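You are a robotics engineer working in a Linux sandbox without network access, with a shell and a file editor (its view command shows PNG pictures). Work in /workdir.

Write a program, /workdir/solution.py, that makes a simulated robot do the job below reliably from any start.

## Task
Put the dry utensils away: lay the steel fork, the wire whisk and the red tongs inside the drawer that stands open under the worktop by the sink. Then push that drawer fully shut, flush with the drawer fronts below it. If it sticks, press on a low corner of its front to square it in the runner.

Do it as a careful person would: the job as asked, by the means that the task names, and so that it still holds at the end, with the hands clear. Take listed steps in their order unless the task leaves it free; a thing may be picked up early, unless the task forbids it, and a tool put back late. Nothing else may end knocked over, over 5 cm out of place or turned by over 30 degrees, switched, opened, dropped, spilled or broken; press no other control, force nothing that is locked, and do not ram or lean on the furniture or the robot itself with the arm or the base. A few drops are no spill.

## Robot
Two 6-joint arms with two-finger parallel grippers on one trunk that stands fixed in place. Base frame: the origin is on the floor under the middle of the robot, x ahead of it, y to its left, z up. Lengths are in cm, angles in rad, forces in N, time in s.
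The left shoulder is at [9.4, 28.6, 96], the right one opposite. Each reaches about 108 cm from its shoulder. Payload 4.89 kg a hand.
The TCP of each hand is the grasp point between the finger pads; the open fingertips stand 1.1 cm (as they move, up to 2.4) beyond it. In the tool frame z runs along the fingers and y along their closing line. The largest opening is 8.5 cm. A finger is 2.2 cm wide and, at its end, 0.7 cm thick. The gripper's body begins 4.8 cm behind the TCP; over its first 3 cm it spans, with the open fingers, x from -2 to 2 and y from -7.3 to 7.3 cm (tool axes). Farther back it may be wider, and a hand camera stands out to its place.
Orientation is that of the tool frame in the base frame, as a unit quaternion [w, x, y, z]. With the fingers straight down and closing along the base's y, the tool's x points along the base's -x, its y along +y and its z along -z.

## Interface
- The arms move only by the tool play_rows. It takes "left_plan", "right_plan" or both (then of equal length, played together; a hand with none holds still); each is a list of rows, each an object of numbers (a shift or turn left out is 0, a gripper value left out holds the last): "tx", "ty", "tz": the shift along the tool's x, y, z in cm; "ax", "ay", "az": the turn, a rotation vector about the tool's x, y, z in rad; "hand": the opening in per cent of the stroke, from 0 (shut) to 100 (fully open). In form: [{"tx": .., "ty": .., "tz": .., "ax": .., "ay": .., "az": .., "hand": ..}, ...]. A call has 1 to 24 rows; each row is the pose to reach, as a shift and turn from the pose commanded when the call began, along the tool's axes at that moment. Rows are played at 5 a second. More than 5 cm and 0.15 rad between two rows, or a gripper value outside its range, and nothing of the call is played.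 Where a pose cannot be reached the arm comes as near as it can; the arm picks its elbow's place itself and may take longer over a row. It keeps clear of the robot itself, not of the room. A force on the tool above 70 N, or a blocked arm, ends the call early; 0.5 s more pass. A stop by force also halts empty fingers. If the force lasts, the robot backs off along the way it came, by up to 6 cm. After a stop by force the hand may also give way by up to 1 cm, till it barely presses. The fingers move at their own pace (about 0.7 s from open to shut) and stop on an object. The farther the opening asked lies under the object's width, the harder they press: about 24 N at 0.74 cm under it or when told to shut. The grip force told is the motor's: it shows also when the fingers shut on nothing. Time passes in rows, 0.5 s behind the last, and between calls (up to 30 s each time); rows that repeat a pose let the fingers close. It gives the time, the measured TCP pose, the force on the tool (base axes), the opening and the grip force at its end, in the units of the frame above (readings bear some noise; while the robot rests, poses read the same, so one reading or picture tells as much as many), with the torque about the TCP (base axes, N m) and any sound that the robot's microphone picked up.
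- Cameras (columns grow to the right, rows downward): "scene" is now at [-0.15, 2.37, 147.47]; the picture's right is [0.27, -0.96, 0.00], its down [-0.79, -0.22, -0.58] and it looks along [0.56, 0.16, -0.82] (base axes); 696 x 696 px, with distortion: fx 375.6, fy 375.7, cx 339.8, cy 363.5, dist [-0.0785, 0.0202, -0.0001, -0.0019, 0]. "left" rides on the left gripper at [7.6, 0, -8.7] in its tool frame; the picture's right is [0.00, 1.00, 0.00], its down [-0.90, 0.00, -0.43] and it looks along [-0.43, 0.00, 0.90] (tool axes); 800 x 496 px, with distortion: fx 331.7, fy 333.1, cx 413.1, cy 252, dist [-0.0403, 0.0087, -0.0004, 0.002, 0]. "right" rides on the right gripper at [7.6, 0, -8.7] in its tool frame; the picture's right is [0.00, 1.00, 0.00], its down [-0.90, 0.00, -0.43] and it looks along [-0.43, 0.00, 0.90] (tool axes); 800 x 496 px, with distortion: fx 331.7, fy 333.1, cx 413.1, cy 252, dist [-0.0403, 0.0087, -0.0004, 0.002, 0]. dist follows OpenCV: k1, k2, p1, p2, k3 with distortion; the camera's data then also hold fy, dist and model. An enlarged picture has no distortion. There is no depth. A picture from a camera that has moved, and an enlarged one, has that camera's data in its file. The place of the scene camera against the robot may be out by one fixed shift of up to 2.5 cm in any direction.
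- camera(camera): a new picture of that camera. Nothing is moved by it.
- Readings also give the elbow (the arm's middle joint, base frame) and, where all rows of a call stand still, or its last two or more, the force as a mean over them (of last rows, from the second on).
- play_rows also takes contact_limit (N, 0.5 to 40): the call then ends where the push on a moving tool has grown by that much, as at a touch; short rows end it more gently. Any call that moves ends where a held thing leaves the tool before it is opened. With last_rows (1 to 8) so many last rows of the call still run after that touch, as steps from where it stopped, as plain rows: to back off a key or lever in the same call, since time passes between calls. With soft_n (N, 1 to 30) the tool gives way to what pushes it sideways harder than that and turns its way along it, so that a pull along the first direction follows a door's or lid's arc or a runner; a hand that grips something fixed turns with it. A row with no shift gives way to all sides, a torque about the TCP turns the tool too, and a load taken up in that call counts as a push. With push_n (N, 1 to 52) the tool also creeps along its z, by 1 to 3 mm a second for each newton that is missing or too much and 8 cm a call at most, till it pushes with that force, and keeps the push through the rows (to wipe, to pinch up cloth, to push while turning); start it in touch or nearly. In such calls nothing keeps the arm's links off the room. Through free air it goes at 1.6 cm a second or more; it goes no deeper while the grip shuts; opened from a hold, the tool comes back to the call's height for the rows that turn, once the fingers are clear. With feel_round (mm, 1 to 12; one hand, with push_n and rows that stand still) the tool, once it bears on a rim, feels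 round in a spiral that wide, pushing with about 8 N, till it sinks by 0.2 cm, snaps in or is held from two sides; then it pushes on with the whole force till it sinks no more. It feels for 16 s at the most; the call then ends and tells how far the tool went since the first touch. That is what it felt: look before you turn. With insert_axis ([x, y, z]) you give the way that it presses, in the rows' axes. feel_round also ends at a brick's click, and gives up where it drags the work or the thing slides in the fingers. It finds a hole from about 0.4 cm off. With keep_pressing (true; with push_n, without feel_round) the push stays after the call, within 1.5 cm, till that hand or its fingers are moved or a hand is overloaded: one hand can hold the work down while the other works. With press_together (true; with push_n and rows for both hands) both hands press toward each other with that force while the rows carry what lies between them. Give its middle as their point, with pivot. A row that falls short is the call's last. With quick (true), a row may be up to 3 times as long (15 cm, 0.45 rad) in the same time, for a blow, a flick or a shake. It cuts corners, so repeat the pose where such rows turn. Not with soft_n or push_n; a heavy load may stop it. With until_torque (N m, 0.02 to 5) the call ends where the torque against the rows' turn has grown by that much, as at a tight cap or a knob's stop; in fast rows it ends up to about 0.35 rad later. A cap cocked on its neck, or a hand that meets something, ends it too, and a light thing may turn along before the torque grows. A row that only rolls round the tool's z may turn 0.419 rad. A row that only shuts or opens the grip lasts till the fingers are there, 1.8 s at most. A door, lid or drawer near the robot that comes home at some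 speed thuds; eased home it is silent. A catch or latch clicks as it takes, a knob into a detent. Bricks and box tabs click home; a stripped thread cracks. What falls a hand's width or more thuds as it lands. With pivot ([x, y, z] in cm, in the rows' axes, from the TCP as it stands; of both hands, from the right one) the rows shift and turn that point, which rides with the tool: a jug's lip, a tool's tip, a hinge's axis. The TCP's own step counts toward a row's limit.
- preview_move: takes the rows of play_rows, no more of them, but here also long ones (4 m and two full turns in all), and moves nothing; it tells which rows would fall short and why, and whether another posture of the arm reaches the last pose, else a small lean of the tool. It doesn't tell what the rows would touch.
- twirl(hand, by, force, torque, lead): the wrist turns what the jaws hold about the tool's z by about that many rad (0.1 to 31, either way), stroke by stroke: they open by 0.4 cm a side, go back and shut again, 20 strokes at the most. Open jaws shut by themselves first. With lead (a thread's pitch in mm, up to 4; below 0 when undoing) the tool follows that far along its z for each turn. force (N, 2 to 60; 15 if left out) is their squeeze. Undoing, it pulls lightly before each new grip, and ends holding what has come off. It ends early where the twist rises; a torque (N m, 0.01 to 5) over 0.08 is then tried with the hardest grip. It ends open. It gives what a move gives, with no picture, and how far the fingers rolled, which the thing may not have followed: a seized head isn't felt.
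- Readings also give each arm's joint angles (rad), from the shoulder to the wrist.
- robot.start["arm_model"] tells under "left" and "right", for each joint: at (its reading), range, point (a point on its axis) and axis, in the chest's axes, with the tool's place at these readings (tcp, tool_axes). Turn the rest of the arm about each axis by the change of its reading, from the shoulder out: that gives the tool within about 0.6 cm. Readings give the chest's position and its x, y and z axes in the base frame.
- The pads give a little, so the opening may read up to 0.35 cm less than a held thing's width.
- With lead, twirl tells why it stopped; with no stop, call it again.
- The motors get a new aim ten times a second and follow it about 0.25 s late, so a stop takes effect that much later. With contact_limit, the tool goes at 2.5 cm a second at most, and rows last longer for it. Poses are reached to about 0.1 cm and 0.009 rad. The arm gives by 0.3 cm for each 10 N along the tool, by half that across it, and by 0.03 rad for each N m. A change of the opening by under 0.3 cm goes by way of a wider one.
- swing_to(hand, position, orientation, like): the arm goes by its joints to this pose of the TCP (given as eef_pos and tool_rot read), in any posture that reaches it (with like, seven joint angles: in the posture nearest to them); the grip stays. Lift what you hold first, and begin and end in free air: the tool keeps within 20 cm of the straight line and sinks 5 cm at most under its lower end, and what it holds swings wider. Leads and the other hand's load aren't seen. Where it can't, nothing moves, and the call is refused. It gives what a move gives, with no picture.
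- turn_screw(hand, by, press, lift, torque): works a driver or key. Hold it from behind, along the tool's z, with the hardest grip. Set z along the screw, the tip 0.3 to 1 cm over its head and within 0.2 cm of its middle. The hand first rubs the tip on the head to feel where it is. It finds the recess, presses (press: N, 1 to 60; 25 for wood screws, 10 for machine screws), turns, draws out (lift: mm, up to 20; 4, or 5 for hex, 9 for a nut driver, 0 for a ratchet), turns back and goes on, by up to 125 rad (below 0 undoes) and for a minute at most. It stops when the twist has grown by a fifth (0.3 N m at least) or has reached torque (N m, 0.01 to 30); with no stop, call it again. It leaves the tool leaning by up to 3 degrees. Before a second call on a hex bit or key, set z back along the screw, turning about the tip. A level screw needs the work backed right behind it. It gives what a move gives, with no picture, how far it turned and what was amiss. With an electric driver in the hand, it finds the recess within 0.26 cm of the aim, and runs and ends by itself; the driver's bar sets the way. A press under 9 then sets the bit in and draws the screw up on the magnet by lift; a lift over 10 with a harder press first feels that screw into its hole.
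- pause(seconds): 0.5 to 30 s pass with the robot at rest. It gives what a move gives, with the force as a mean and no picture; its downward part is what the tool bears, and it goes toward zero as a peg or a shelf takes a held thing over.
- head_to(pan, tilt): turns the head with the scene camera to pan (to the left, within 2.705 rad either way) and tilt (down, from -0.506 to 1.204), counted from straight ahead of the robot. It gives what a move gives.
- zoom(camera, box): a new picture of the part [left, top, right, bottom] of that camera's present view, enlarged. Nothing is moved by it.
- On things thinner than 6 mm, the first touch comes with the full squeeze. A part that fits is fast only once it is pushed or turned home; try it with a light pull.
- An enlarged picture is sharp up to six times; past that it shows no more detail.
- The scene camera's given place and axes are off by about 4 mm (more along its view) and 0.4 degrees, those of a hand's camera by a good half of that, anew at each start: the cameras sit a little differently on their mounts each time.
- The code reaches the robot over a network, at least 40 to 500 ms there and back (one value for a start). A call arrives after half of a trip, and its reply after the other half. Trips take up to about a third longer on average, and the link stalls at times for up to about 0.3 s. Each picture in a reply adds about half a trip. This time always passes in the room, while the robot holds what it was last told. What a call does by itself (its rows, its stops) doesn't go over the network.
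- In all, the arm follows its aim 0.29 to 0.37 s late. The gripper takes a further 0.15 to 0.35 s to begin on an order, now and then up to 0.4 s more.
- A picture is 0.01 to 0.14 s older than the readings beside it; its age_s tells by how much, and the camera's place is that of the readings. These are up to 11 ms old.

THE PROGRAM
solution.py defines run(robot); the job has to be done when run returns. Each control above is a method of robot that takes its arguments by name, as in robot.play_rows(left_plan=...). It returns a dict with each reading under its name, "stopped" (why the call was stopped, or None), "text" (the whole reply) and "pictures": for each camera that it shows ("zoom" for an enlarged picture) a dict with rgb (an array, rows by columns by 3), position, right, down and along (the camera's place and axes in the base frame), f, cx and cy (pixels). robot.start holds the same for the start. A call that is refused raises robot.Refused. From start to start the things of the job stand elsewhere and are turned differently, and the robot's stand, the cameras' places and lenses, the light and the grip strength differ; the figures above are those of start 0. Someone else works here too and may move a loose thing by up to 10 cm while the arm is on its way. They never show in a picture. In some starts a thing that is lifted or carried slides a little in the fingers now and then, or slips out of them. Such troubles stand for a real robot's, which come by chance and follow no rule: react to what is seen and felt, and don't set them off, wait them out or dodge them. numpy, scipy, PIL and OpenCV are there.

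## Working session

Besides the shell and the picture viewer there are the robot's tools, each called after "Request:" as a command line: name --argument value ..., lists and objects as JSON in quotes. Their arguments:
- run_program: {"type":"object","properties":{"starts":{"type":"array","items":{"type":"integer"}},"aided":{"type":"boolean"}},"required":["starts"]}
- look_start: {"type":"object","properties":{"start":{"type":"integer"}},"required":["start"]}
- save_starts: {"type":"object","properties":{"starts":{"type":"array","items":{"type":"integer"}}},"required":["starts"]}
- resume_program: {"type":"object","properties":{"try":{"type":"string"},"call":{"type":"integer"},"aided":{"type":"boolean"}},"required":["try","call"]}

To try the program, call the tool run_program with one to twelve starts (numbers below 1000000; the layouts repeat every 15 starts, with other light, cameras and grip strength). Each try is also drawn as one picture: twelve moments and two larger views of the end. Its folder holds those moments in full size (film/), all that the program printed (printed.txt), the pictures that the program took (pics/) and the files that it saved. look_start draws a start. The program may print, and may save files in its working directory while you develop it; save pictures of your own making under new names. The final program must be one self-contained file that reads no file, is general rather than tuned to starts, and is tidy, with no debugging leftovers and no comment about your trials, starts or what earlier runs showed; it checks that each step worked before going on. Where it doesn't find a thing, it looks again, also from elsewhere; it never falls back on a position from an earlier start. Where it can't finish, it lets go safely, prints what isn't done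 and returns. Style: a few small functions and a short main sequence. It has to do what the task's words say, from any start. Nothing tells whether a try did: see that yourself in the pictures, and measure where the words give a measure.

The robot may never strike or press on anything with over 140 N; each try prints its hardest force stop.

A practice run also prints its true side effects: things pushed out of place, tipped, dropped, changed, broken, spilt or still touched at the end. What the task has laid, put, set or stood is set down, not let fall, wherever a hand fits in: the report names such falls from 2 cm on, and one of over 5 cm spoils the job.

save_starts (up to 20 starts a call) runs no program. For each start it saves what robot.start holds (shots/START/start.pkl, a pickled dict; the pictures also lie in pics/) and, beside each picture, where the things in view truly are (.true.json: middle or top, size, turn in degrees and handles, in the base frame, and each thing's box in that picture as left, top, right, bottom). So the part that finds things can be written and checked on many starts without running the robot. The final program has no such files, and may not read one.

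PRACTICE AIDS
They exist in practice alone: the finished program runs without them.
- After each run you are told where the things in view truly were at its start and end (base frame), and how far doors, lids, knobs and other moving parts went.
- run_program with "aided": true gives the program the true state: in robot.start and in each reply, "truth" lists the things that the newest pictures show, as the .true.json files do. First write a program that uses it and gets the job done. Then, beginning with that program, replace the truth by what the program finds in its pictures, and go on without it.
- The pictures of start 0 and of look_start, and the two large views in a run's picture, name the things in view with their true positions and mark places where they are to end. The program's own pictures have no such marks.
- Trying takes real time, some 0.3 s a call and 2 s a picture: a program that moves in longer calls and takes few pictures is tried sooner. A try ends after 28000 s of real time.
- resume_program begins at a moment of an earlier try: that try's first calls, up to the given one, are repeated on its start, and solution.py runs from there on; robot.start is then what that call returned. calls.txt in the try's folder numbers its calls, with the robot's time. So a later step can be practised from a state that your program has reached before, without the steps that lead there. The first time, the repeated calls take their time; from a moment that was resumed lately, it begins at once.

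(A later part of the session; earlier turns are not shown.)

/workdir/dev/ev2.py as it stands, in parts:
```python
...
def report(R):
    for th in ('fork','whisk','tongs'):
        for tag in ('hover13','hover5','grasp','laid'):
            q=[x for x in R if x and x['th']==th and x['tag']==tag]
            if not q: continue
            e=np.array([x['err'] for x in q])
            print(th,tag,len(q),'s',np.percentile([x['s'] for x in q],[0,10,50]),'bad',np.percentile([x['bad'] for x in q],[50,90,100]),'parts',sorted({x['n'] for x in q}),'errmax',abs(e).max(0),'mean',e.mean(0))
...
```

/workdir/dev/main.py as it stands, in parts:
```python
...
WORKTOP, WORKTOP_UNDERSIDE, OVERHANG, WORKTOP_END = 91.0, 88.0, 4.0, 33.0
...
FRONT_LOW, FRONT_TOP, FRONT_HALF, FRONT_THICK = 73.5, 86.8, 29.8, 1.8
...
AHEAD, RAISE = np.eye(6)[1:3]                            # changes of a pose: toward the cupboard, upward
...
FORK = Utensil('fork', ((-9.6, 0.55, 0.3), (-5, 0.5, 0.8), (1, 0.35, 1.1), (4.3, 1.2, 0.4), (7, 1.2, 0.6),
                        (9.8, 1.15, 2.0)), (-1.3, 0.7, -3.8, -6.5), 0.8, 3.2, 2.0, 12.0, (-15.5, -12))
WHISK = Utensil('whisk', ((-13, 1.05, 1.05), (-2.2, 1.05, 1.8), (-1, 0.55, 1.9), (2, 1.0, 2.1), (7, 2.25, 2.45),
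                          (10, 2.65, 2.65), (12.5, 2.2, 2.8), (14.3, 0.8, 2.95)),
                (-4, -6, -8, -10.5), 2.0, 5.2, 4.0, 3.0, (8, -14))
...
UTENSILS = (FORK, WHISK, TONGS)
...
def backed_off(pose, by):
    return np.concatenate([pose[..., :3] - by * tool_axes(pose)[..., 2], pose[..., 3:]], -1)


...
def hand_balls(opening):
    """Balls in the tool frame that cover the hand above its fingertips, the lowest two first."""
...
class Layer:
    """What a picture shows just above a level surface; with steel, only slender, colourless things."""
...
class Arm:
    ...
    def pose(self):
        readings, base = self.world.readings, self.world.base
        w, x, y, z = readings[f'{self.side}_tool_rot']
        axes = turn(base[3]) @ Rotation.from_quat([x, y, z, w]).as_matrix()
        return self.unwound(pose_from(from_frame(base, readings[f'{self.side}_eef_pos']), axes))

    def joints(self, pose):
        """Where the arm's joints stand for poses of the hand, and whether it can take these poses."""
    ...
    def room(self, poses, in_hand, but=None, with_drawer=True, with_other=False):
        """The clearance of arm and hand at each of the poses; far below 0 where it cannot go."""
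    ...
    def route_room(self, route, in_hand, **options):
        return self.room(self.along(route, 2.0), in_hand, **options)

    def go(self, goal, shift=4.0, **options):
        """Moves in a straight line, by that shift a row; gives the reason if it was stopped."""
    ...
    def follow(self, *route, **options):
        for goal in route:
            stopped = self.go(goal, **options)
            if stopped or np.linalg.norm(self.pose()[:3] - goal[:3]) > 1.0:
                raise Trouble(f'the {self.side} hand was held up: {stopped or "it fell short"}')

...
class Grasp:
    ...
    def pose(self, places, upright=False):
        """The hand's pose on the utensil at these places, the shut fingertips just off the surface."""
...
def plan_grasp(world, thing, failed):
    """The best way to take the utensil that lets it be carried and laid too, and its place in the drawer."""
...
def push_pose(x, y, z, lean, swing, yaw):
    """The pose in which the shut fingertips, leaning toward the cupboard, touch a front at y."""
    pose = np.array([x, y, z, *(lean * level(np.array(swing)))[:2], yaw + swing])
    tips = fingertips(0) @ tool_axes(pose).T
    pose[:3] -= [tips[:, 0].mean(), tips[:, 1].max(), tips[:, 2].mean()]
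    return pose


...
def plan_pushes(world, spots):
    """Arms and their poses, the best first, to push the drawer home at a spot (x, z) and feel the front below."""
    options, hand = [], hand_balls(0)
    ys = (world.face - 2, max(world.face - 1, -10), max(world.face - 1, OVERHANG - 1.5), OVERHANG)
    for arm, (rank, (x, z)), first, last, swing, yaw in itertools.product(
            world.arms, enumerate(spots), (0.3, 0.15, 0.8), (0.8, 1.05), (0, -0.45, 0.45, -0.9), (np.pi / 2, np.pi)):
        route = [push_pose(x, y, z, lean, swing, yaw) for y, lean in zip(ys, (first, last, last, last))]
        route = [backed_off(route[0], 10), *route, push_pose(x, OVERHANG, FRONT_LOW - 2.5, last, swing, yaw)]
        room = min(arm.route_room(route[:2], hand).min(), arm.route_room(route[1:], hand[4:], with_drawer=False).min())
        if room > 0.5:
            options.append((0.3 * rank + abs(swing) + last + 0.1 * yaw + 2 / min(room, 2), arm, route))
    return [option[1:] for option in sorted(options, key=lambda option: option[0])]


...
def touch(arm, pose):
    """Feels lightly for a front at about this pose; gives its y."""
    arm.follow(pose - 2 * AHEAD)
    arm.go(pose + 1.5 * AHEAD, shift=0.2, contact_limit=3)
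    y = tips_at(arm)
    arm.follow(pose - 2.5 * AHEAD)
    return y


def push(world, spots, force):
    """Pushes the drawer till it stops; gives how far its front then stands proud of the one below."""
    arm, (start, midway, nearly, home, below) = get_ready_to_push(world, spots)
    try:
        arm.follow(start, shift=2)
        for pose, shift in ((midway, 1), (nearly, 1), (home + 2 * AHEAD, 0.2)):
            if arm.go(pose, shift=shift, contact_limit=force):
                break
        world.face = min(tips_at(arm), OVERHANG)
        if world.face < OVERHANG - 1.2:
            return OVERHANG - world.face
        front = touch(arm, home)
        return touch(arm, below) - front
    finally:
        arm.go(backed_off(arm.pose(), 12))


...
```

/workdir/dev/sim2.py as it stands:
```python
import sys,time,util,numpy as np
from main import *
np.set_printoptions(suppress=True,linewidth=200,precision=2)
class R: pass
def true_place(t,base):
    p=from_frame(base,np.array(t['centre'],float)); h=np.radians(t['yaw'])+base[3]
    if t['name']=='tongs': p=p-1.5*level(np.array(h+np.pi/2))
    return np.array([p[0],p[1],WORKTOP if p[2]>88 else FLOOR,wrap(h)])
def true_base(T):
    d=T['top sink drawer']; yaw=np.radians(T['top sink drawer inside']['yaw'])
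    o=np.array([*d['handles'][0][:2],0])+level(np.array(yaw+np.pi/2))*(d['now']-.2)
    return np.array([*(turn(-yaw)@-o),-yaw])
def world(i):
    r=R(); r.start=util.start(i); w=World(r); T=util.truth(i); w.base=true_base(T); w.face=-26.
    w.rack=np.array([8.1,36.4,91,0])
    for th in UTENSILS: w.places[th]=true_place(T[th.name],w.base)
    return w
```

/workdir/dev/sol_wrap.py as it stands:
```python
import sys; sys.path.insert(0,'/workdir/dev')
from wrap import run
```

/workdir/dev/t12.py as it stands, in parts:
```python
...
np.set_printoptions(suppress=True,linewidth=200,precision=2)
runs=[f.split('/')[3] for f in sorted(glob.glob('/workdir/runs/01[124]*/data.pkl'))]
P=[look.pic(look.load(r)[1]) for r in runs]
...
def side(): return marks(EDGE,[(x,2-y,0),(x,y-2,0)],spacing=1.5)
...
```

View /tmp/o.png

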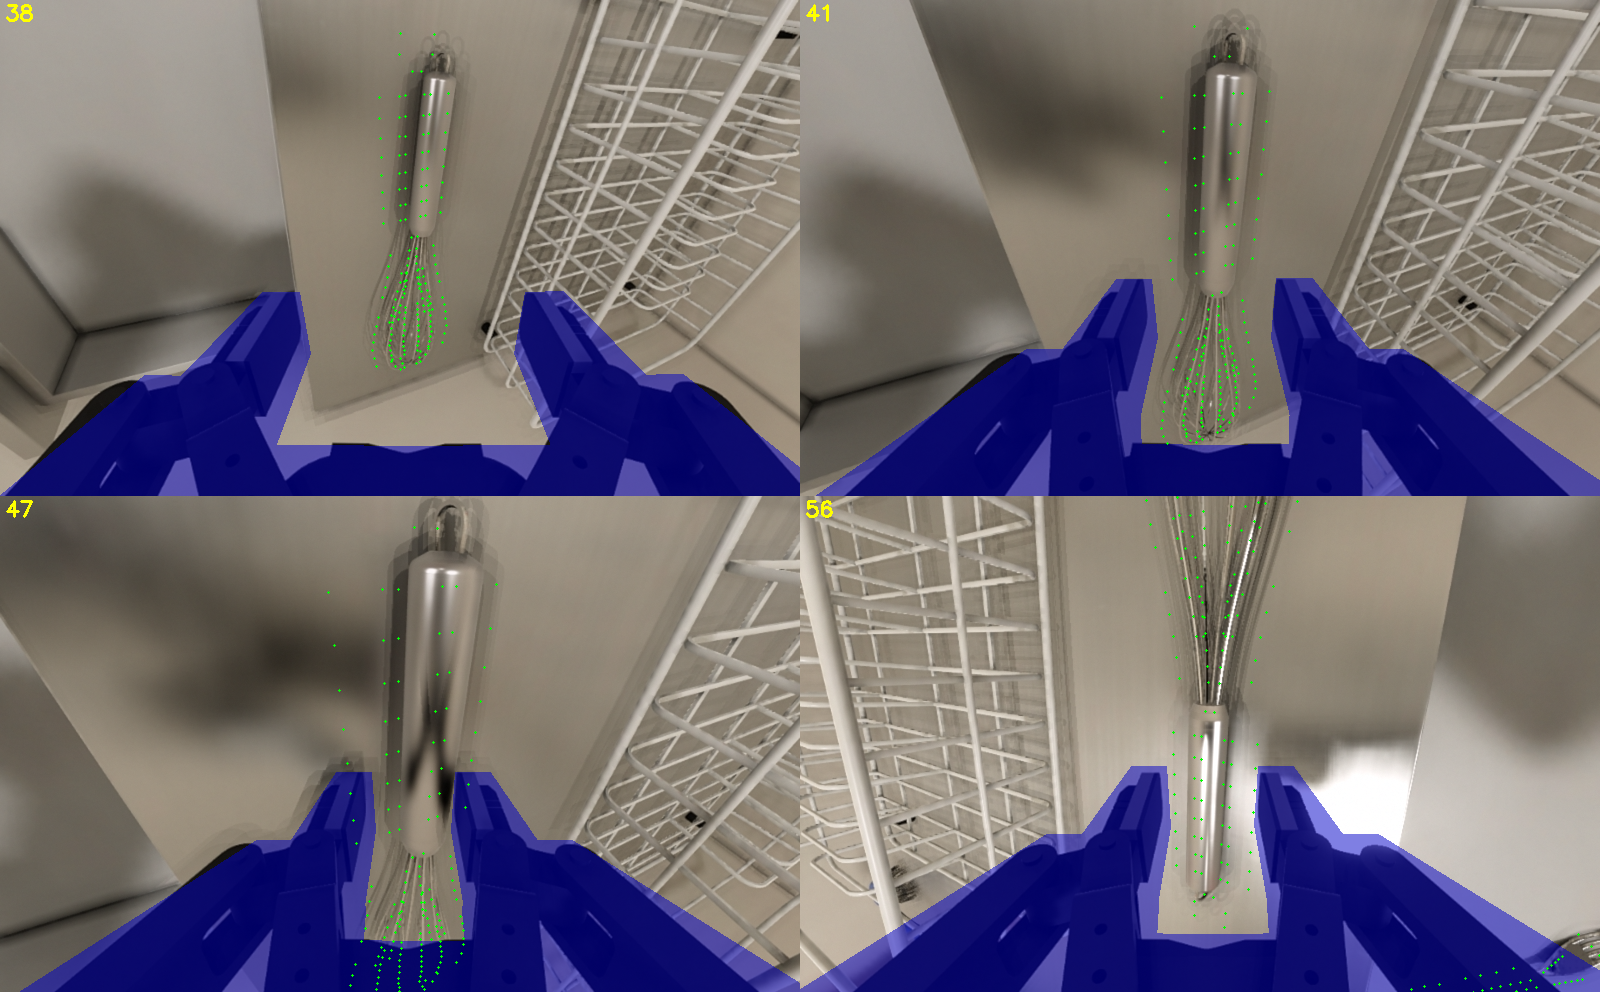

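```bash
cd /workdir/dev; export OMP_NUM_THREADS=1 OPENBLAS_NUM_THREADS=1; cat > t16.py <<'E'
import sys; import ev2; from ev2 import *
_i=Layer.__init__; F=[.028]
def init(self,p,z,steel=False,in_sight=None):
    _i(self,p,z,steel,in_sight)
    if steel: self.faint=F[0]
Layer.__init__=init
ev2.UTENSILS=(FORK,WHISK)
def job(a):
    F[0]=a[1]; return new(a[0])
runs=[os.path.basename(os.path.dirname(f)) for g in ('015*','018*') for f in sorted(glob.glob('/workdir/runs/'+g+'/data.pkl'))]
for f in (.028,.02,.014):
    with Pool(2) as pool: R=sum(pool.map(job,[(r,f) for r in runs]),[])
    print('faint',f); report(R); sys.stdout.flush()
E
timeout 570 python t16.py
```

```text
faint 0.028
fork hover13 31 s [0.83 0.88 0.93] bad [0.38 0.52 0.59] parts [4, 5] errmax [0.52 0.34 1.22] mean [ 0.07 -0.02 -0.11]
fork hover5 25 s [0.78 0.85 0.94] bad [0.39 0.44 0.47] parts [5] errmax [0.54 0.33 1.48] mean [ 0.07 -0.03 -0.13]
fork grasp 22 s [0.8  0.83 0.9 ] bad [0.36 0.47 0.55] parts [4, 5] errmax [0.76 0.33 1.52] mean [ 0.09 -0.02  0.03]
fork laid 13 s [0.89 0.89 0.94] bad [0.34 0.37 0.4 ] parts [5] errmax [0.24 0.37 1.32] mean [-0.   -0.01  0.42]
whisk hover13 25 s [0.62 0.7  0.86] bad [0.59 0.69 0.72] parts [4, 5] errmax [1.21 0.43 2.56] mean [-0.25 -0.06  0.6 ]
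whisk hover5 23 s [0.61 0.73 0.88] bad [0.58 0.63 0.69] parts [3, 4, 5] errmax [1.47 0.57 5.6 ] mean [-0.26 -0.07  0.95]
whisk grasp 23 s [0.57 0.79 0.9 ] bad [0.63 0.69 0.76] parts [2, 3] errmax [1.37 0.46 5.46] mean [-0.48 -0.12  0.44]
whisk laid 19 s [0.74 0.76 0.83] bad [0.52 0.61 0.75] parts [4, 5] errmax [0.62 0.63 3.93] mean [-0.02 -0.12  1.01]
faint 0.02
fork hover13 31 s [0.86 0.92 0.96] bad [0.41 0.56 0.64] parts [4, 5] errmax [0.58 0.32 1.22] mean [ 0.09 -0.02 -0.14]
fork hover5 25 s [0.85 0.9  0.98] bad [0.43 0.5  0.52] parts [5] errmax [0.58 0.33 1.34] mean [ 0.07 -0.03 -0.18]
fork grasp 22 s [0.86 0.89 0.95] bad [0.39 0.54 0.62] parts [4, 5] errmax [0.68 0.32 2.37] mean [ 0.07 -0.02 -0.06]
fork laid 13 s [0.92 0.92 0.97] bad [0.38 0.4  0.41] parts [5] errmax [0.23 0.35 1.48] mean [0.   0.01 0.28]
whisk hover13 25 s [0.73 0.77 0.93] bad [0.66 0.75 0.76] parts [4, 5] errmax [0.99 0.49 3.18] mean [-0.26 -0.05  0.76]
whisk hover5 23 s [0.68 0.82 0.95] bad [0.63 0.7  0.79] parts [3, 4, 5] errmax [1.45 0.55 5.26] mean [-0.32 -0.08  0.92]
whisk grasp 23 s [0.66 0.87 0.96] bad [0.69 0.75 0.85] parts [2, 3] errmax [1.37 0.44 5.47] mean [-0.5  -0.13  0.48]
whisk laid 19 s [0.82 0.85 0.89] bad [0.6  0.65 0.79] parts [4, 5] errmax [0.85 0.61 3.65] mean [-0.11 -0.11  0.91]
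faint 0.014
fork hover13 31 s [0.88 0.94 0.97] bad [0.46 0.6  0.67] parts [4, 5] errmax [0.59 0.32 1.22] mean [ 0.11 -0.02 -0.21]
fork hover5 25 s [0.88 0.92 1.  ] bad [0.45 0.53 0.59] parts [5] errmax [0.58 0.33 1.3 ] mean [ 0.07 -0.03 -0.19]
fork grasp 22 s [0.91 0.92 0.98] bad [0.42 0.58 0.68] parts [4, 5] errmax [0.6  0.32 3.26] mean [ 0.04 -0.01 -0.09]
fork laid 13 s [0.93 0.93 0.97] bad [0.4  0.46 0.47] parts [5] errmax [0.46 0.35 1.81] mean [0.04 0.01 0.29]
whisk hover13 25 s [0.79 0.82 0.96] bad [0.69 0.77 0.79] parts [4, 5] errmax [1.03 0.56 3.14] mean [-0.29 -0.06  0.92]
whisk hover5 23 s [0.74 0.9  0.99] bad [0.67 0.76 0.85] parts [3, 4, 5] errmax [1.59 0.51 3.98] mean [-0.39 -0.08  0.9 ]
whisk grasp 23 s [0.74 0.94 1.01] bad [0.75 0.82 0.93] parts [2, 3] errmax [3.14 1.18 5.48] mean [-0.63 -0.15  0.39]
whisk laid 19 s [0.87 0.88 0.94] bad [0.63 0.7  0.82] parts [4, 5] errmax [1.09 0.58 3.8 ] mean [-0.15 -0.12  0.84]
```

```bash
cd /workdir/runs; grep -h SHORT */log.txt | cut -c1-260 | sort | uniq | head; grep -l SHORT */log.txt; tail -18 017_start67/log.txt | cut -c1-220; echo; tail -14 018_start82/log.txt | cut -c1-200
```

```text
151 SHORT left hand out of reach, approached as far as the arm can: row 1 (row 1: the arm would meet the robot's body; short by 2.6 cm and 0.0 rad)
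017_start67/log.txt
    match fork 0.92 [-13.9 -12.2  76.8] 135 true [-14.1 -11.9  77.8] err -0.4 0.1 -1deg 0.2s
    match tongs 1.03 [ 7.6 -2.  76.8] 174 true [ 7.5  1.4 78.2] err -0.4 3.4 -1deg 0.3s
136 < survey 
136 > plan_grasp tongs
136 < plan_grasp TROUBLE no hand can take the tongs from where it lies to the drawer
136 > push
136 > get_ready_to_push
139 < get_ready_to_push left [-23.  -29.6  85.3   0.1   0.    1.6]
144 t=304   stop: row 14 (left hand): TOUCH ['heard: click'] [array([-23. ,   1.6,  84.3,   1. ,   0. ,   1.6])]
144 > touch
146 t=308   stop: row 13 (left hand): TOUCH [] [array([-23. ,   1.6,  84.2,   1.1,   0. ,   1.6])]
147 < touch 4.18
147 > touch
149 t=314   stop: row 14 (left hand): TOUCH [] [array([-23. ,   1.6,  72.3,   1. ,  -0. ,   1.6])]
150 < touch 4.19
151 SHORT left hand out of reach, approached as far as the arm can: row 1 (row 1: the arm would meet the robot's body; short by 2.6 cm and 0.0 rad)
151 < push 0.01
end 151 316.3

    match tongs 0.78 [ 6.4 -8.5 76.8] 178 true [ 5.8 -8.8 78.2] err -0.6 -0.3 -0deg 0.1s
75 > push
75 > get_ready_to_push
78 < get_ready_to_push left [-13.  -29.2  82.3   0.1   0.    1.6]
81 t=177   stop:  ['heard: click'] [array([-13. ,   0.4,  81.8,   0.8,   0. ,   1.6])]
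82 t=180   stop: row 12 (left hand): TOUCH [] [array([-13. ,   1.4,  81.7,   0.8,  -0. ,   1.6])]
82 > touch
84 t=184   stop: row 11 (left hand): TOUCH [] [array([-13. ,   1.4,  81.5,   0.8,  -0. ,   1.6])]
85 < touch 3.88
85 > touch
87 t=190   stop: row 12 (left hand): TOUCH [] [array([-13.1,   1.4,  72.4,   0.8,  -0. ,   1.6])]
88 < touch 3.87
89 < push -0.01
end 89 192.2
```

View /workdir/runs/017_start67/film.png

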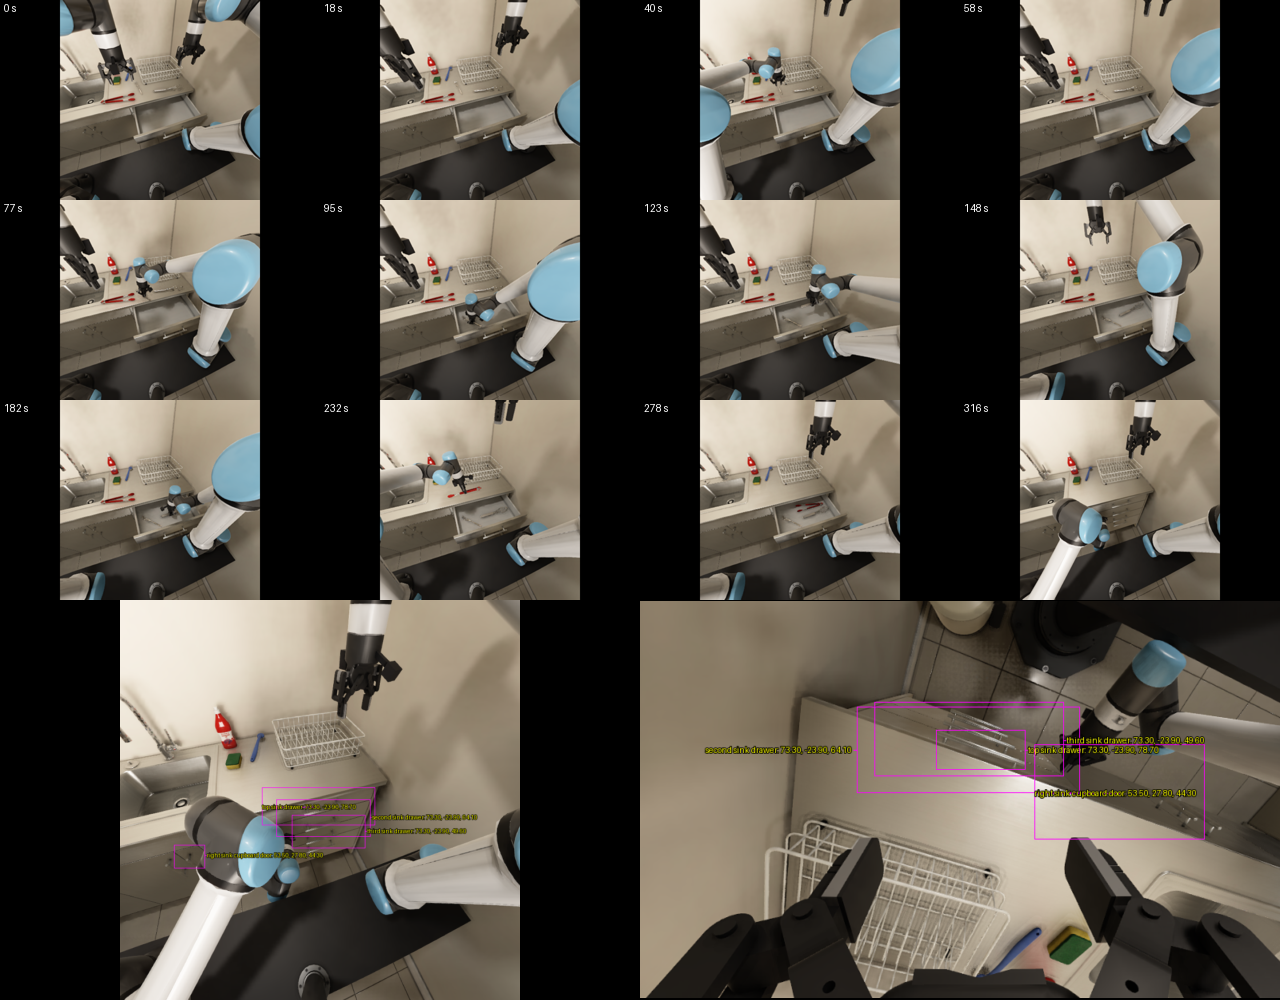

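```bash
cd /workdir/dev; export OMP_NUM_THREADS=1 OPENBLAS_NUM_THREADS=1; cat t5.py; python - <<'E'
from sim2 import *
w=world(7); w.places={}; arm=w.arms[0]
p=push_pose(-23,4,71,1.05,0,np.pi/2)-2.5*AHEAD
P=np.array([backed_off(p,b) for b in (-2,0,2,4,8,12)])
print(arm.room(P,hand_balls(0)[4:],with_drawer=False), arm.joints(P)['span'])
q=push_pose(-23,-10,83,1.05,0,np.pi/2)
print(arm.route_room([p,q],hand_balls(0)[4:],with_drawer=False))
E
```

```text
from sim2 import *
from multiprocessing import Pool
def one(i):
    w=world(i); out='%d'%i
    middle = [(x, z) for x in (-13, 13, -18, -23) for z in (80, 83)]
    left, right = ([(side * x, FRONT_LOW + z) for z in (2, 4) for x in (27, 24, 20)] for side in (-1, 1))
    for spots in (middle,left,right):
      for face in (-26,-12,2):
        w.face=face; w.places={}; P=plan_pushes(w,spots)
        if P: arm,r=P[0]; out+=' %s%.0f/%.1f,%.1f(%d)'%(arm.side[0],r[1][0],r[-1][3],r[-1][4],len(P))
        else: out+=' none'
      out+=' ;'
    return out
with Pool(2) as p: print('\n'.join(p.map(one,(0,1,3,5,6,7,11,12,14),chunksize=1)))
[ 0.97 -0.7  -2.36 -4.01 -6.27 -3.81] [44.97 43.65 42.38 41.15 38.84 36.74]
[-0.7  -1.92 -3.14 -4.35 -5.01 -3.65 -2.16 -0.66  0.85  1.22]
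```

```bash
cd /workdir/dev; export OMP_NUM_THREADS=1 OPENBLAS_NUM_THREADS=1; sed -i 's/for face in (-26,-12,2)/for face in (-26,-12,2)/' t5.py; echo before; python t5.py; python - <<'E'
s=open('main.py').read()
def rep(a,b,n=1):
    global s
    assert s.count(a)==n,(a,s.count(a))
    s=s.replace(a,b)
rep("""        route = [backed_off(route[0], 10), *route, push_pose(x, OVERHANG, FRONT_LOW - 2.5, last, swing, yaw)]
        room = min(arm.route_room(route[:2], hand).min(), arm.route_room(route[1:], hand[4:], with_drawer=False).min())
""","""        below = push_pose(x, OVERHANG, FRONT_LOW - 2.5, last, swing, yaw)
        route = [backed_off(route[0], 10), *route, below]
        room = min(arm.route_room(route[:2], hand).min(),
                   arm.route_room(route[1:] + [backed_off(below, 12)], hand[4:], with_drawer=False).min())
""")
rep("        arm.go(backed_off(arm.pose(), 12))\n","        arm.go(backed_off(arm.pose(), 10))\n")
open('main.py','w').write(s)
E
echo after; python t5.py
```

```text
before
0 l-13/1.1,0.0(41) l-13/1.1,0.0(57) l-13/1.1,0.0(32) ; l-20/0.9,0.5(9) l-26/0.9,0.5(25) l-26/0.9,0.5(27) ; l24/1.1,0.0(19) l24/1.1,0.0(34) l24/1.1,0.0(14) ;
1 r-13/1.1,0.0(61) r-13/1.1,0.0(78) r-13/1.1,0.0(33) ; l-27/1.1,0.0(57) l-27/1.1,0.0(107) l-27/1.1,0.0(59) ; r26/0.9,-0.5(29) r26/0.9,-0.5(29) r26/0.9,-0.5(19) ;
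3 l-13/1.1,0.0(60) l-13/1.1,0.0(88) l-13/1.1,0.0(42) ; l-27/1.1,0.0(66) l-27/1.1,0.0(142) l-27/1.1,0.0(90) ; none none r19/0.9,-0.5(11) ;
5 r-13/0.9,-0.5(42) r-14/0.9,-0.5(63) l-13/1.1,0.0(38) ; r-27/0.9,-0.5(31) r-28/0.9,-0.5(71) l-27/1.1,0.0(90) ; none none r26/0.7,-0.8(8) ;
6 l-13/1.1,0.0(82) l-13/1.1,0.0(98) l-13/1.1,0.0(42) ; r-28/0.9,-0.5(112) l-27/1.1,0.0(152) l-27/1.1,0.0(90) ; none r26/0.7,-0.8(3) r19/0.9,-0.5(7) ;
7 r-18/1.1,0.0(9) r-13/0.9,-0.5(29) l-14/0.9,-0.5(31) ; l-27/0.8,0.0(6) l-27/0.8,0.0(21) r-28/0.9,-0.5(64) ; none none none ;
11 l-13/1.1,0.0(31) l-13/1.1,0.0(45) r-13/1.1,0.0(27) ; r-20/0.9,0.5(5) r-20/0.9,0.5(12) r-26/0.9,0.5(22) ; r24/0.9,-0.5(8) r23/0.9,-0.5(24) r23/0.9,-0.5(12) ;
12 r-13/0.9,-0.5(19) r-13/0.9,-0.5(31) l-13/1.1,0.0(34) ; r-27/0.9,-0.5(13) r-28/0.7,-0.8(41) l-27/1.1,0.0(86) ; none none r26/0.7,-0.8(3) ;
14 r-13/1.1,0.0(65) r-13/1.1,0.0(78) r-13/1.1,0.0(33) ; r-26/0.9,0.5(57) r-27/1.1,0.0(107) r-27/1.1,0.0(51) ; r26/0.9,-0.5(39) r26/0.9,-0.5(39) r26/0.9,-0.5(23) ;
after
0 r-13/0.9,0.5(41) r-13/0.9,0.5(57) r-13/1.1,0.0(24) ; l-20/0.9,0.5(9) l-26/0.9,0.5(25) l-26/0.9,0.5(24) ; l24/1.1,0.0(19) l24/1.1,0.0(34) l24/1.1,0.0(14) ;
1 r-13/1.1,0.0(58) r-13/1.1,0.0(75) r-13/1.1,0.0(32) ; l-27/1.1,0.0(57) l-27/1.1,0.0(107) l-27/1.1,0.0(59) ; r26/0.9,-0.5(29) r26/0.9,-0.5(29) r26/0.9,-0.5(19) ;
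3 l-13/1.1,0.0(60) l-13/1.1,0.0(88) l-13/1.1,0.0(39) ; l-27/1.1,0.0(66) l-27/1.1,0.0(142) l-27/1.1,0.0(90) ; none none r19/0.9,-0.5(11) ;
5 r-13/0.9,-0.5(42) r-14/0.9,-0.5(63) l-13/1.1,0.0(38) ; r-27/0.9,-0.5(31) r-28/0.9,-0.5(71) r-27/1.1,0.0(90) ; none none r26/0.7,-0.8(5) ;
6 l-13/1.1,0.0(82) l-13/1.1,0.0(96) l-13/1.1,0.0(39) ; r-28/0.9,-0.5(112) l-27/1.1,0.0(152) l-27/1.1,0.0(90) ; none r26/0.7,-0.8(3) r19/0.9,-0.5(7) ;
7 r-18/0.8,0.0(3) l-13/0.8,0.0(12) l-13/0.8,0.0(6) ; l-27/0.8,0.0(6) l-27/0.8,0.0(19) l-27/0.8,0.0(31) ; none none none ;
11 l-13/1.1,0.0(31) l-13/1.1,0.0(45) r-13/1.1,0.0(20) ; r-20/0.9,0.5(5) r-20/0.9,0.5(12) r-26/0.9,0.5(18) ; r24/0.9,-0.5(8) r23/0.9,-0.5(24) r23/0.9,-0.5(12) ;
12 l-13/0.8,0.0(10) l-13/0.8,0.0(17) l-13/0.8,0.0(7) ; r-27/0.9,-0.5(13) r-28/0.7,-0.8(41) r-28/0.9,-0.5(45) ; none none r26/0.7,-0.8(3) ;
14 r-13/1.1,0.0(62) r-13/1.1,0.0(75) r-13/1.1,0.0(32) ; r-26/0.9,0.5(57) r-27/1.1,0.0(107) r-27/1.1,0.0(51) ; r26/0.9,-0.5(39) r26/0.9,-0.5(39) r26/0.9,-0.5(23) ;
```

```bash
cd /workdir/dev; export OMP_NUM_THREADS=1 OPENBLAS_NUM_THREADS=1; python - <<'E'
s=open('main.py').read()
def rep(a,b,n=1):
    global s
    assert s.count(a)==n,(a,s.count(a))
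    s=s.replace(a,b)
rep("""        route = [backed_off(route[0], 10), *route, below]
        room = min(arm.route_room(route[:2], hand).min(),
                   arm.route_room(route[1:] + [backed_off(below, 12)], hand[4:], with_drawer=False).min())
""","""        way_back = [below - 2 * AHEAD, route[-1] - 2 * AHEAD, backed_off(route[-1], 12)]
        route = [backed_off(route[0], 10), *route, below]
        room = min(arm.route_room(route[:2], hand).min(),
                   arm.route_room(route[1:] + way_back, hand[4:], with_drawer=False).min())
""")
rep("    arm.follow(pose - 2.5 * AHEAD)\n","    arm.follow(pose - 2 * AHEAD)\n")
rep("""        front = touch(arm, home)
        return touch(arm, below) - front
""","""        front, lower_front = touch(arm, home), touch(arm, below)
        arm.follow(home - 2 * AHEAD)
        return lower_front - front
""")
open('main.py','w').write(s)
E
sed -i 's/(0,1,3,5,6,7,11,12,14)/(0,5,7,11,12,13)/' t5.py; python t5.py; cat > t17.py <<'E'
from sim2 import *
from multiprocessing import Pool
def one(a):
    i,k=a; w=world(i); w.places={}; r=np.random.default_rng(a); w.base=w.base+r.normal(size=4)*[.7,.5,0,.008]; w.face=-26+r.normal()*.3
    P=plan_pushes(w,[(x, z) for x in (-13, 13, -18, -23) for z in (80, 83)])
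    return '%d:%d'%(i,len(P))+(' %s%.0f,%.0f/%.1f,%.1f'%(P[0][0].side[0],P[0][1][1][0],P[0][1][1][2],*P[0][1][-1][3:5]) if P else '')
with Pool(2) as p: print(' | '.join(p.map(one,[(i,k) for i in (7,12) for k in range(8)],chunksize=1)))
E
python t17.py
```

```text
0 l-13/1.1,0.0(41) l-13/1.1,0.0(57) l-13/1.1,0.0(28) ; l-20/0.9,0.5(9) l-26/0.9,0.5(25) l-26/0.9,0.5(25) ; l24/1.1,0.0(19) l24/1.1,0.0(34) l24/1.1,0.0(14) ;
5 r-13/0.9,-0.5(42) r-14/0.9,-0.5(63) l-13/1.1,0.0(38) ; r-27/0.9,-0.5(31) r-28/0.9,-0.5(71) l-27/1.1,0.0(90) ; none none r26/0.7,-0.8(8) ;
7 r-18/0.8,0.0(3) l-13/0.8,0.0(12) l-14/0.9,-0.5(10) ; l-27/0.8,0.0(6) l-27/0.8,0.0(19) l-25/0.7,-0.8(30) ; none none none ;
11 l-13/1.1,0.0(31) l-13/1.1,0.0(45) r-13/1.1,0.0(26) ; r-20/0.9,0.5(5) r-20/0.9,0.5(12) r-26/0.9,0.5(19) ; r24/0.9,-0.5(8) r23/0.9,-0.5(24) r23/0.9,-0.5(12) ;
12 r-13/0.9,-0.5(19) r-13/0.9,-0.5(31) r-13/1.1,0.0(31) ; r-27/0.9,-0.5(13) r-28/0.7,-0.8(41) r-28/0.9,-0.5(70) ; none none r26/0.7,-0.8(3) ;
13 r-13/0.9,-0.5(42) r-14/0.9,-0.5(63) l-13/1.1,0.0(38) ; r-27/0.9,-0.5(31) r-28/0.9,-0.5(71) l-27/1.1,0.0(90) ; none none r26/0.7,-0.8(8) ;
7:3 r-18,82/0.8,0.0 | 7:15 r-13,82/0.9,-0.5 | 7:6 l-13,82/0.8,0.0 | 7:4 r-18,82/0.8,0.0 | 7:5 l-13,82/0.8,0.0 | 7:3 r-18,82/0.8,0.0 | 7:7 l-13,82/0.8,0.0 | 7:3 r-18,82/0.8,0.0 | 12:17 r-13,82/0.9,-0.5 | 12:17 r-13,82/0.9,-0.5 | 12:16 r-13,82/0.9,-0.5 | 12:18 r-13,82/0.9,-0.5 | 12:19 r-13,82/0.9,-0.5 | 12:15 r-18,82/0.9,-0.5 | 12:19 r-13,82/0.9,-0.5 | 12:20 r-13,82/0.9,-0.5
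```

```bash
cd /workdir/dev; export OMP_NUM_THREADS=1 OPENBLAS_NUM_THREADS=1; sed -i 's/for z in (80, 83)\]/for z in (80, 77, 83)]/' main.py t17.py; time python t17.py; cat > t18.py <<'E'
# other stands than the 15 layouts: is there a plan for every step?
from sim2 import *
from multiprocessing import Pool
B=np.array([world(i).base for i in range(15)]); print((B[:,[0,1,3]]*[1,1,57.3]).round().tolist())
def one(k):
    r=np.random.default_rng(k); i=k%15; w=world(i); w.base=w.base+[*r.uniform(-4,4,2),0,r.uniform(-.08,.08)]; out=''
    for th in UTENSILS:
        try: g,goal=plan_grasp(w,th,[]); w.places[th]=goal; out+=th.name[0]
        except Trouble: out+='-'
    P=plan_pushes(w,[(x, z) for x in (-13, 13, -18, -23) for z in (80, 77, 83)])
    return '%d:%s%d'%(i,out,len(P))
with Pool(2) as p: print(' '.join(p.map(one,range(30),chunksize=1)))
E
timeout 500 python t18.py
```

```text
7:3 r-18,82/0.8,0.0 | 7:19 r-13,82/0.9,-0.5 | 7:6 l-13,82/0.8,0.0 | 7:4 r-18,82/0.8,0.0 | 7:5 l-13,82/0.8,0.0 | 7:3 r-18,82/0.8,0.0 | 7:11 l-13,82/0.8,0.0 | 7:3 r-18,82/0.8,0.0 | 12:24 r-13,82/0.9,-0.5 | 12:24 r-13,82/0.9,-0.5 | 12:22 r-13,82/0.9,-0.5 | 12:25 r-13,82/0.9,-0.5 | 12:26 r-13,82/0.9,-0.5 | 12:20 r-18,82/0.9,-0.5 | 12:25 r-13,82/0.9,-0.5 | 12:27 r-13,82/0.9,-0.5
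[[-29.0, -54.0, 45.0], [-59.0, -54.0, 45.0], [-59.0, -54.0, 45.0], [-29.0, -64.0, 90.0], [-29.0, -54.0, 45.0], [-24.0, -59.0, 90.0], [-24.0, -69.0, 90.0], [-24.0, -49.0, 90.0], [-24.0, -59.0, 90.0], [-59.0, -54.0, 45.0], [-59.0, -54.0, 45.0], [-34.0, -49.0, 45.0], [-29.0, -54.0, 90.0], [-24.0, -59.0, 90.0], [-69.0, -54.0, 45.0]]
0:fwt58 1:fwt81 2:fwt84 3:fwt88 4:fwt44 5:fwt44 6:fwt138 7:fwt0 8:fwt39 9:fwt94 10:fwt95 11:fwt48 12:fwt14 13:fwt42 14:fwt84 0:fwt25 1:fwt92 2:fwt98 3:fwt81 4:fwt25 5:fwt62 6:fwt120 7:fwt26 8:fwt47 9:fwt86 10:fwt116 11:fwt42 12:fwt37 13:fwt42 14:fwt93
real	0m27.030s
user	0m52.652s
sys	0m0.436s
```

```bash
cd /workdir/dev; sed -i 's/for z in (80, 77, 83)\]/for z in (80, 83)]/' main.py; awk 'length>120' main.py; cp sol_wrap.py ../solution.py
```

```text
(no output)
```

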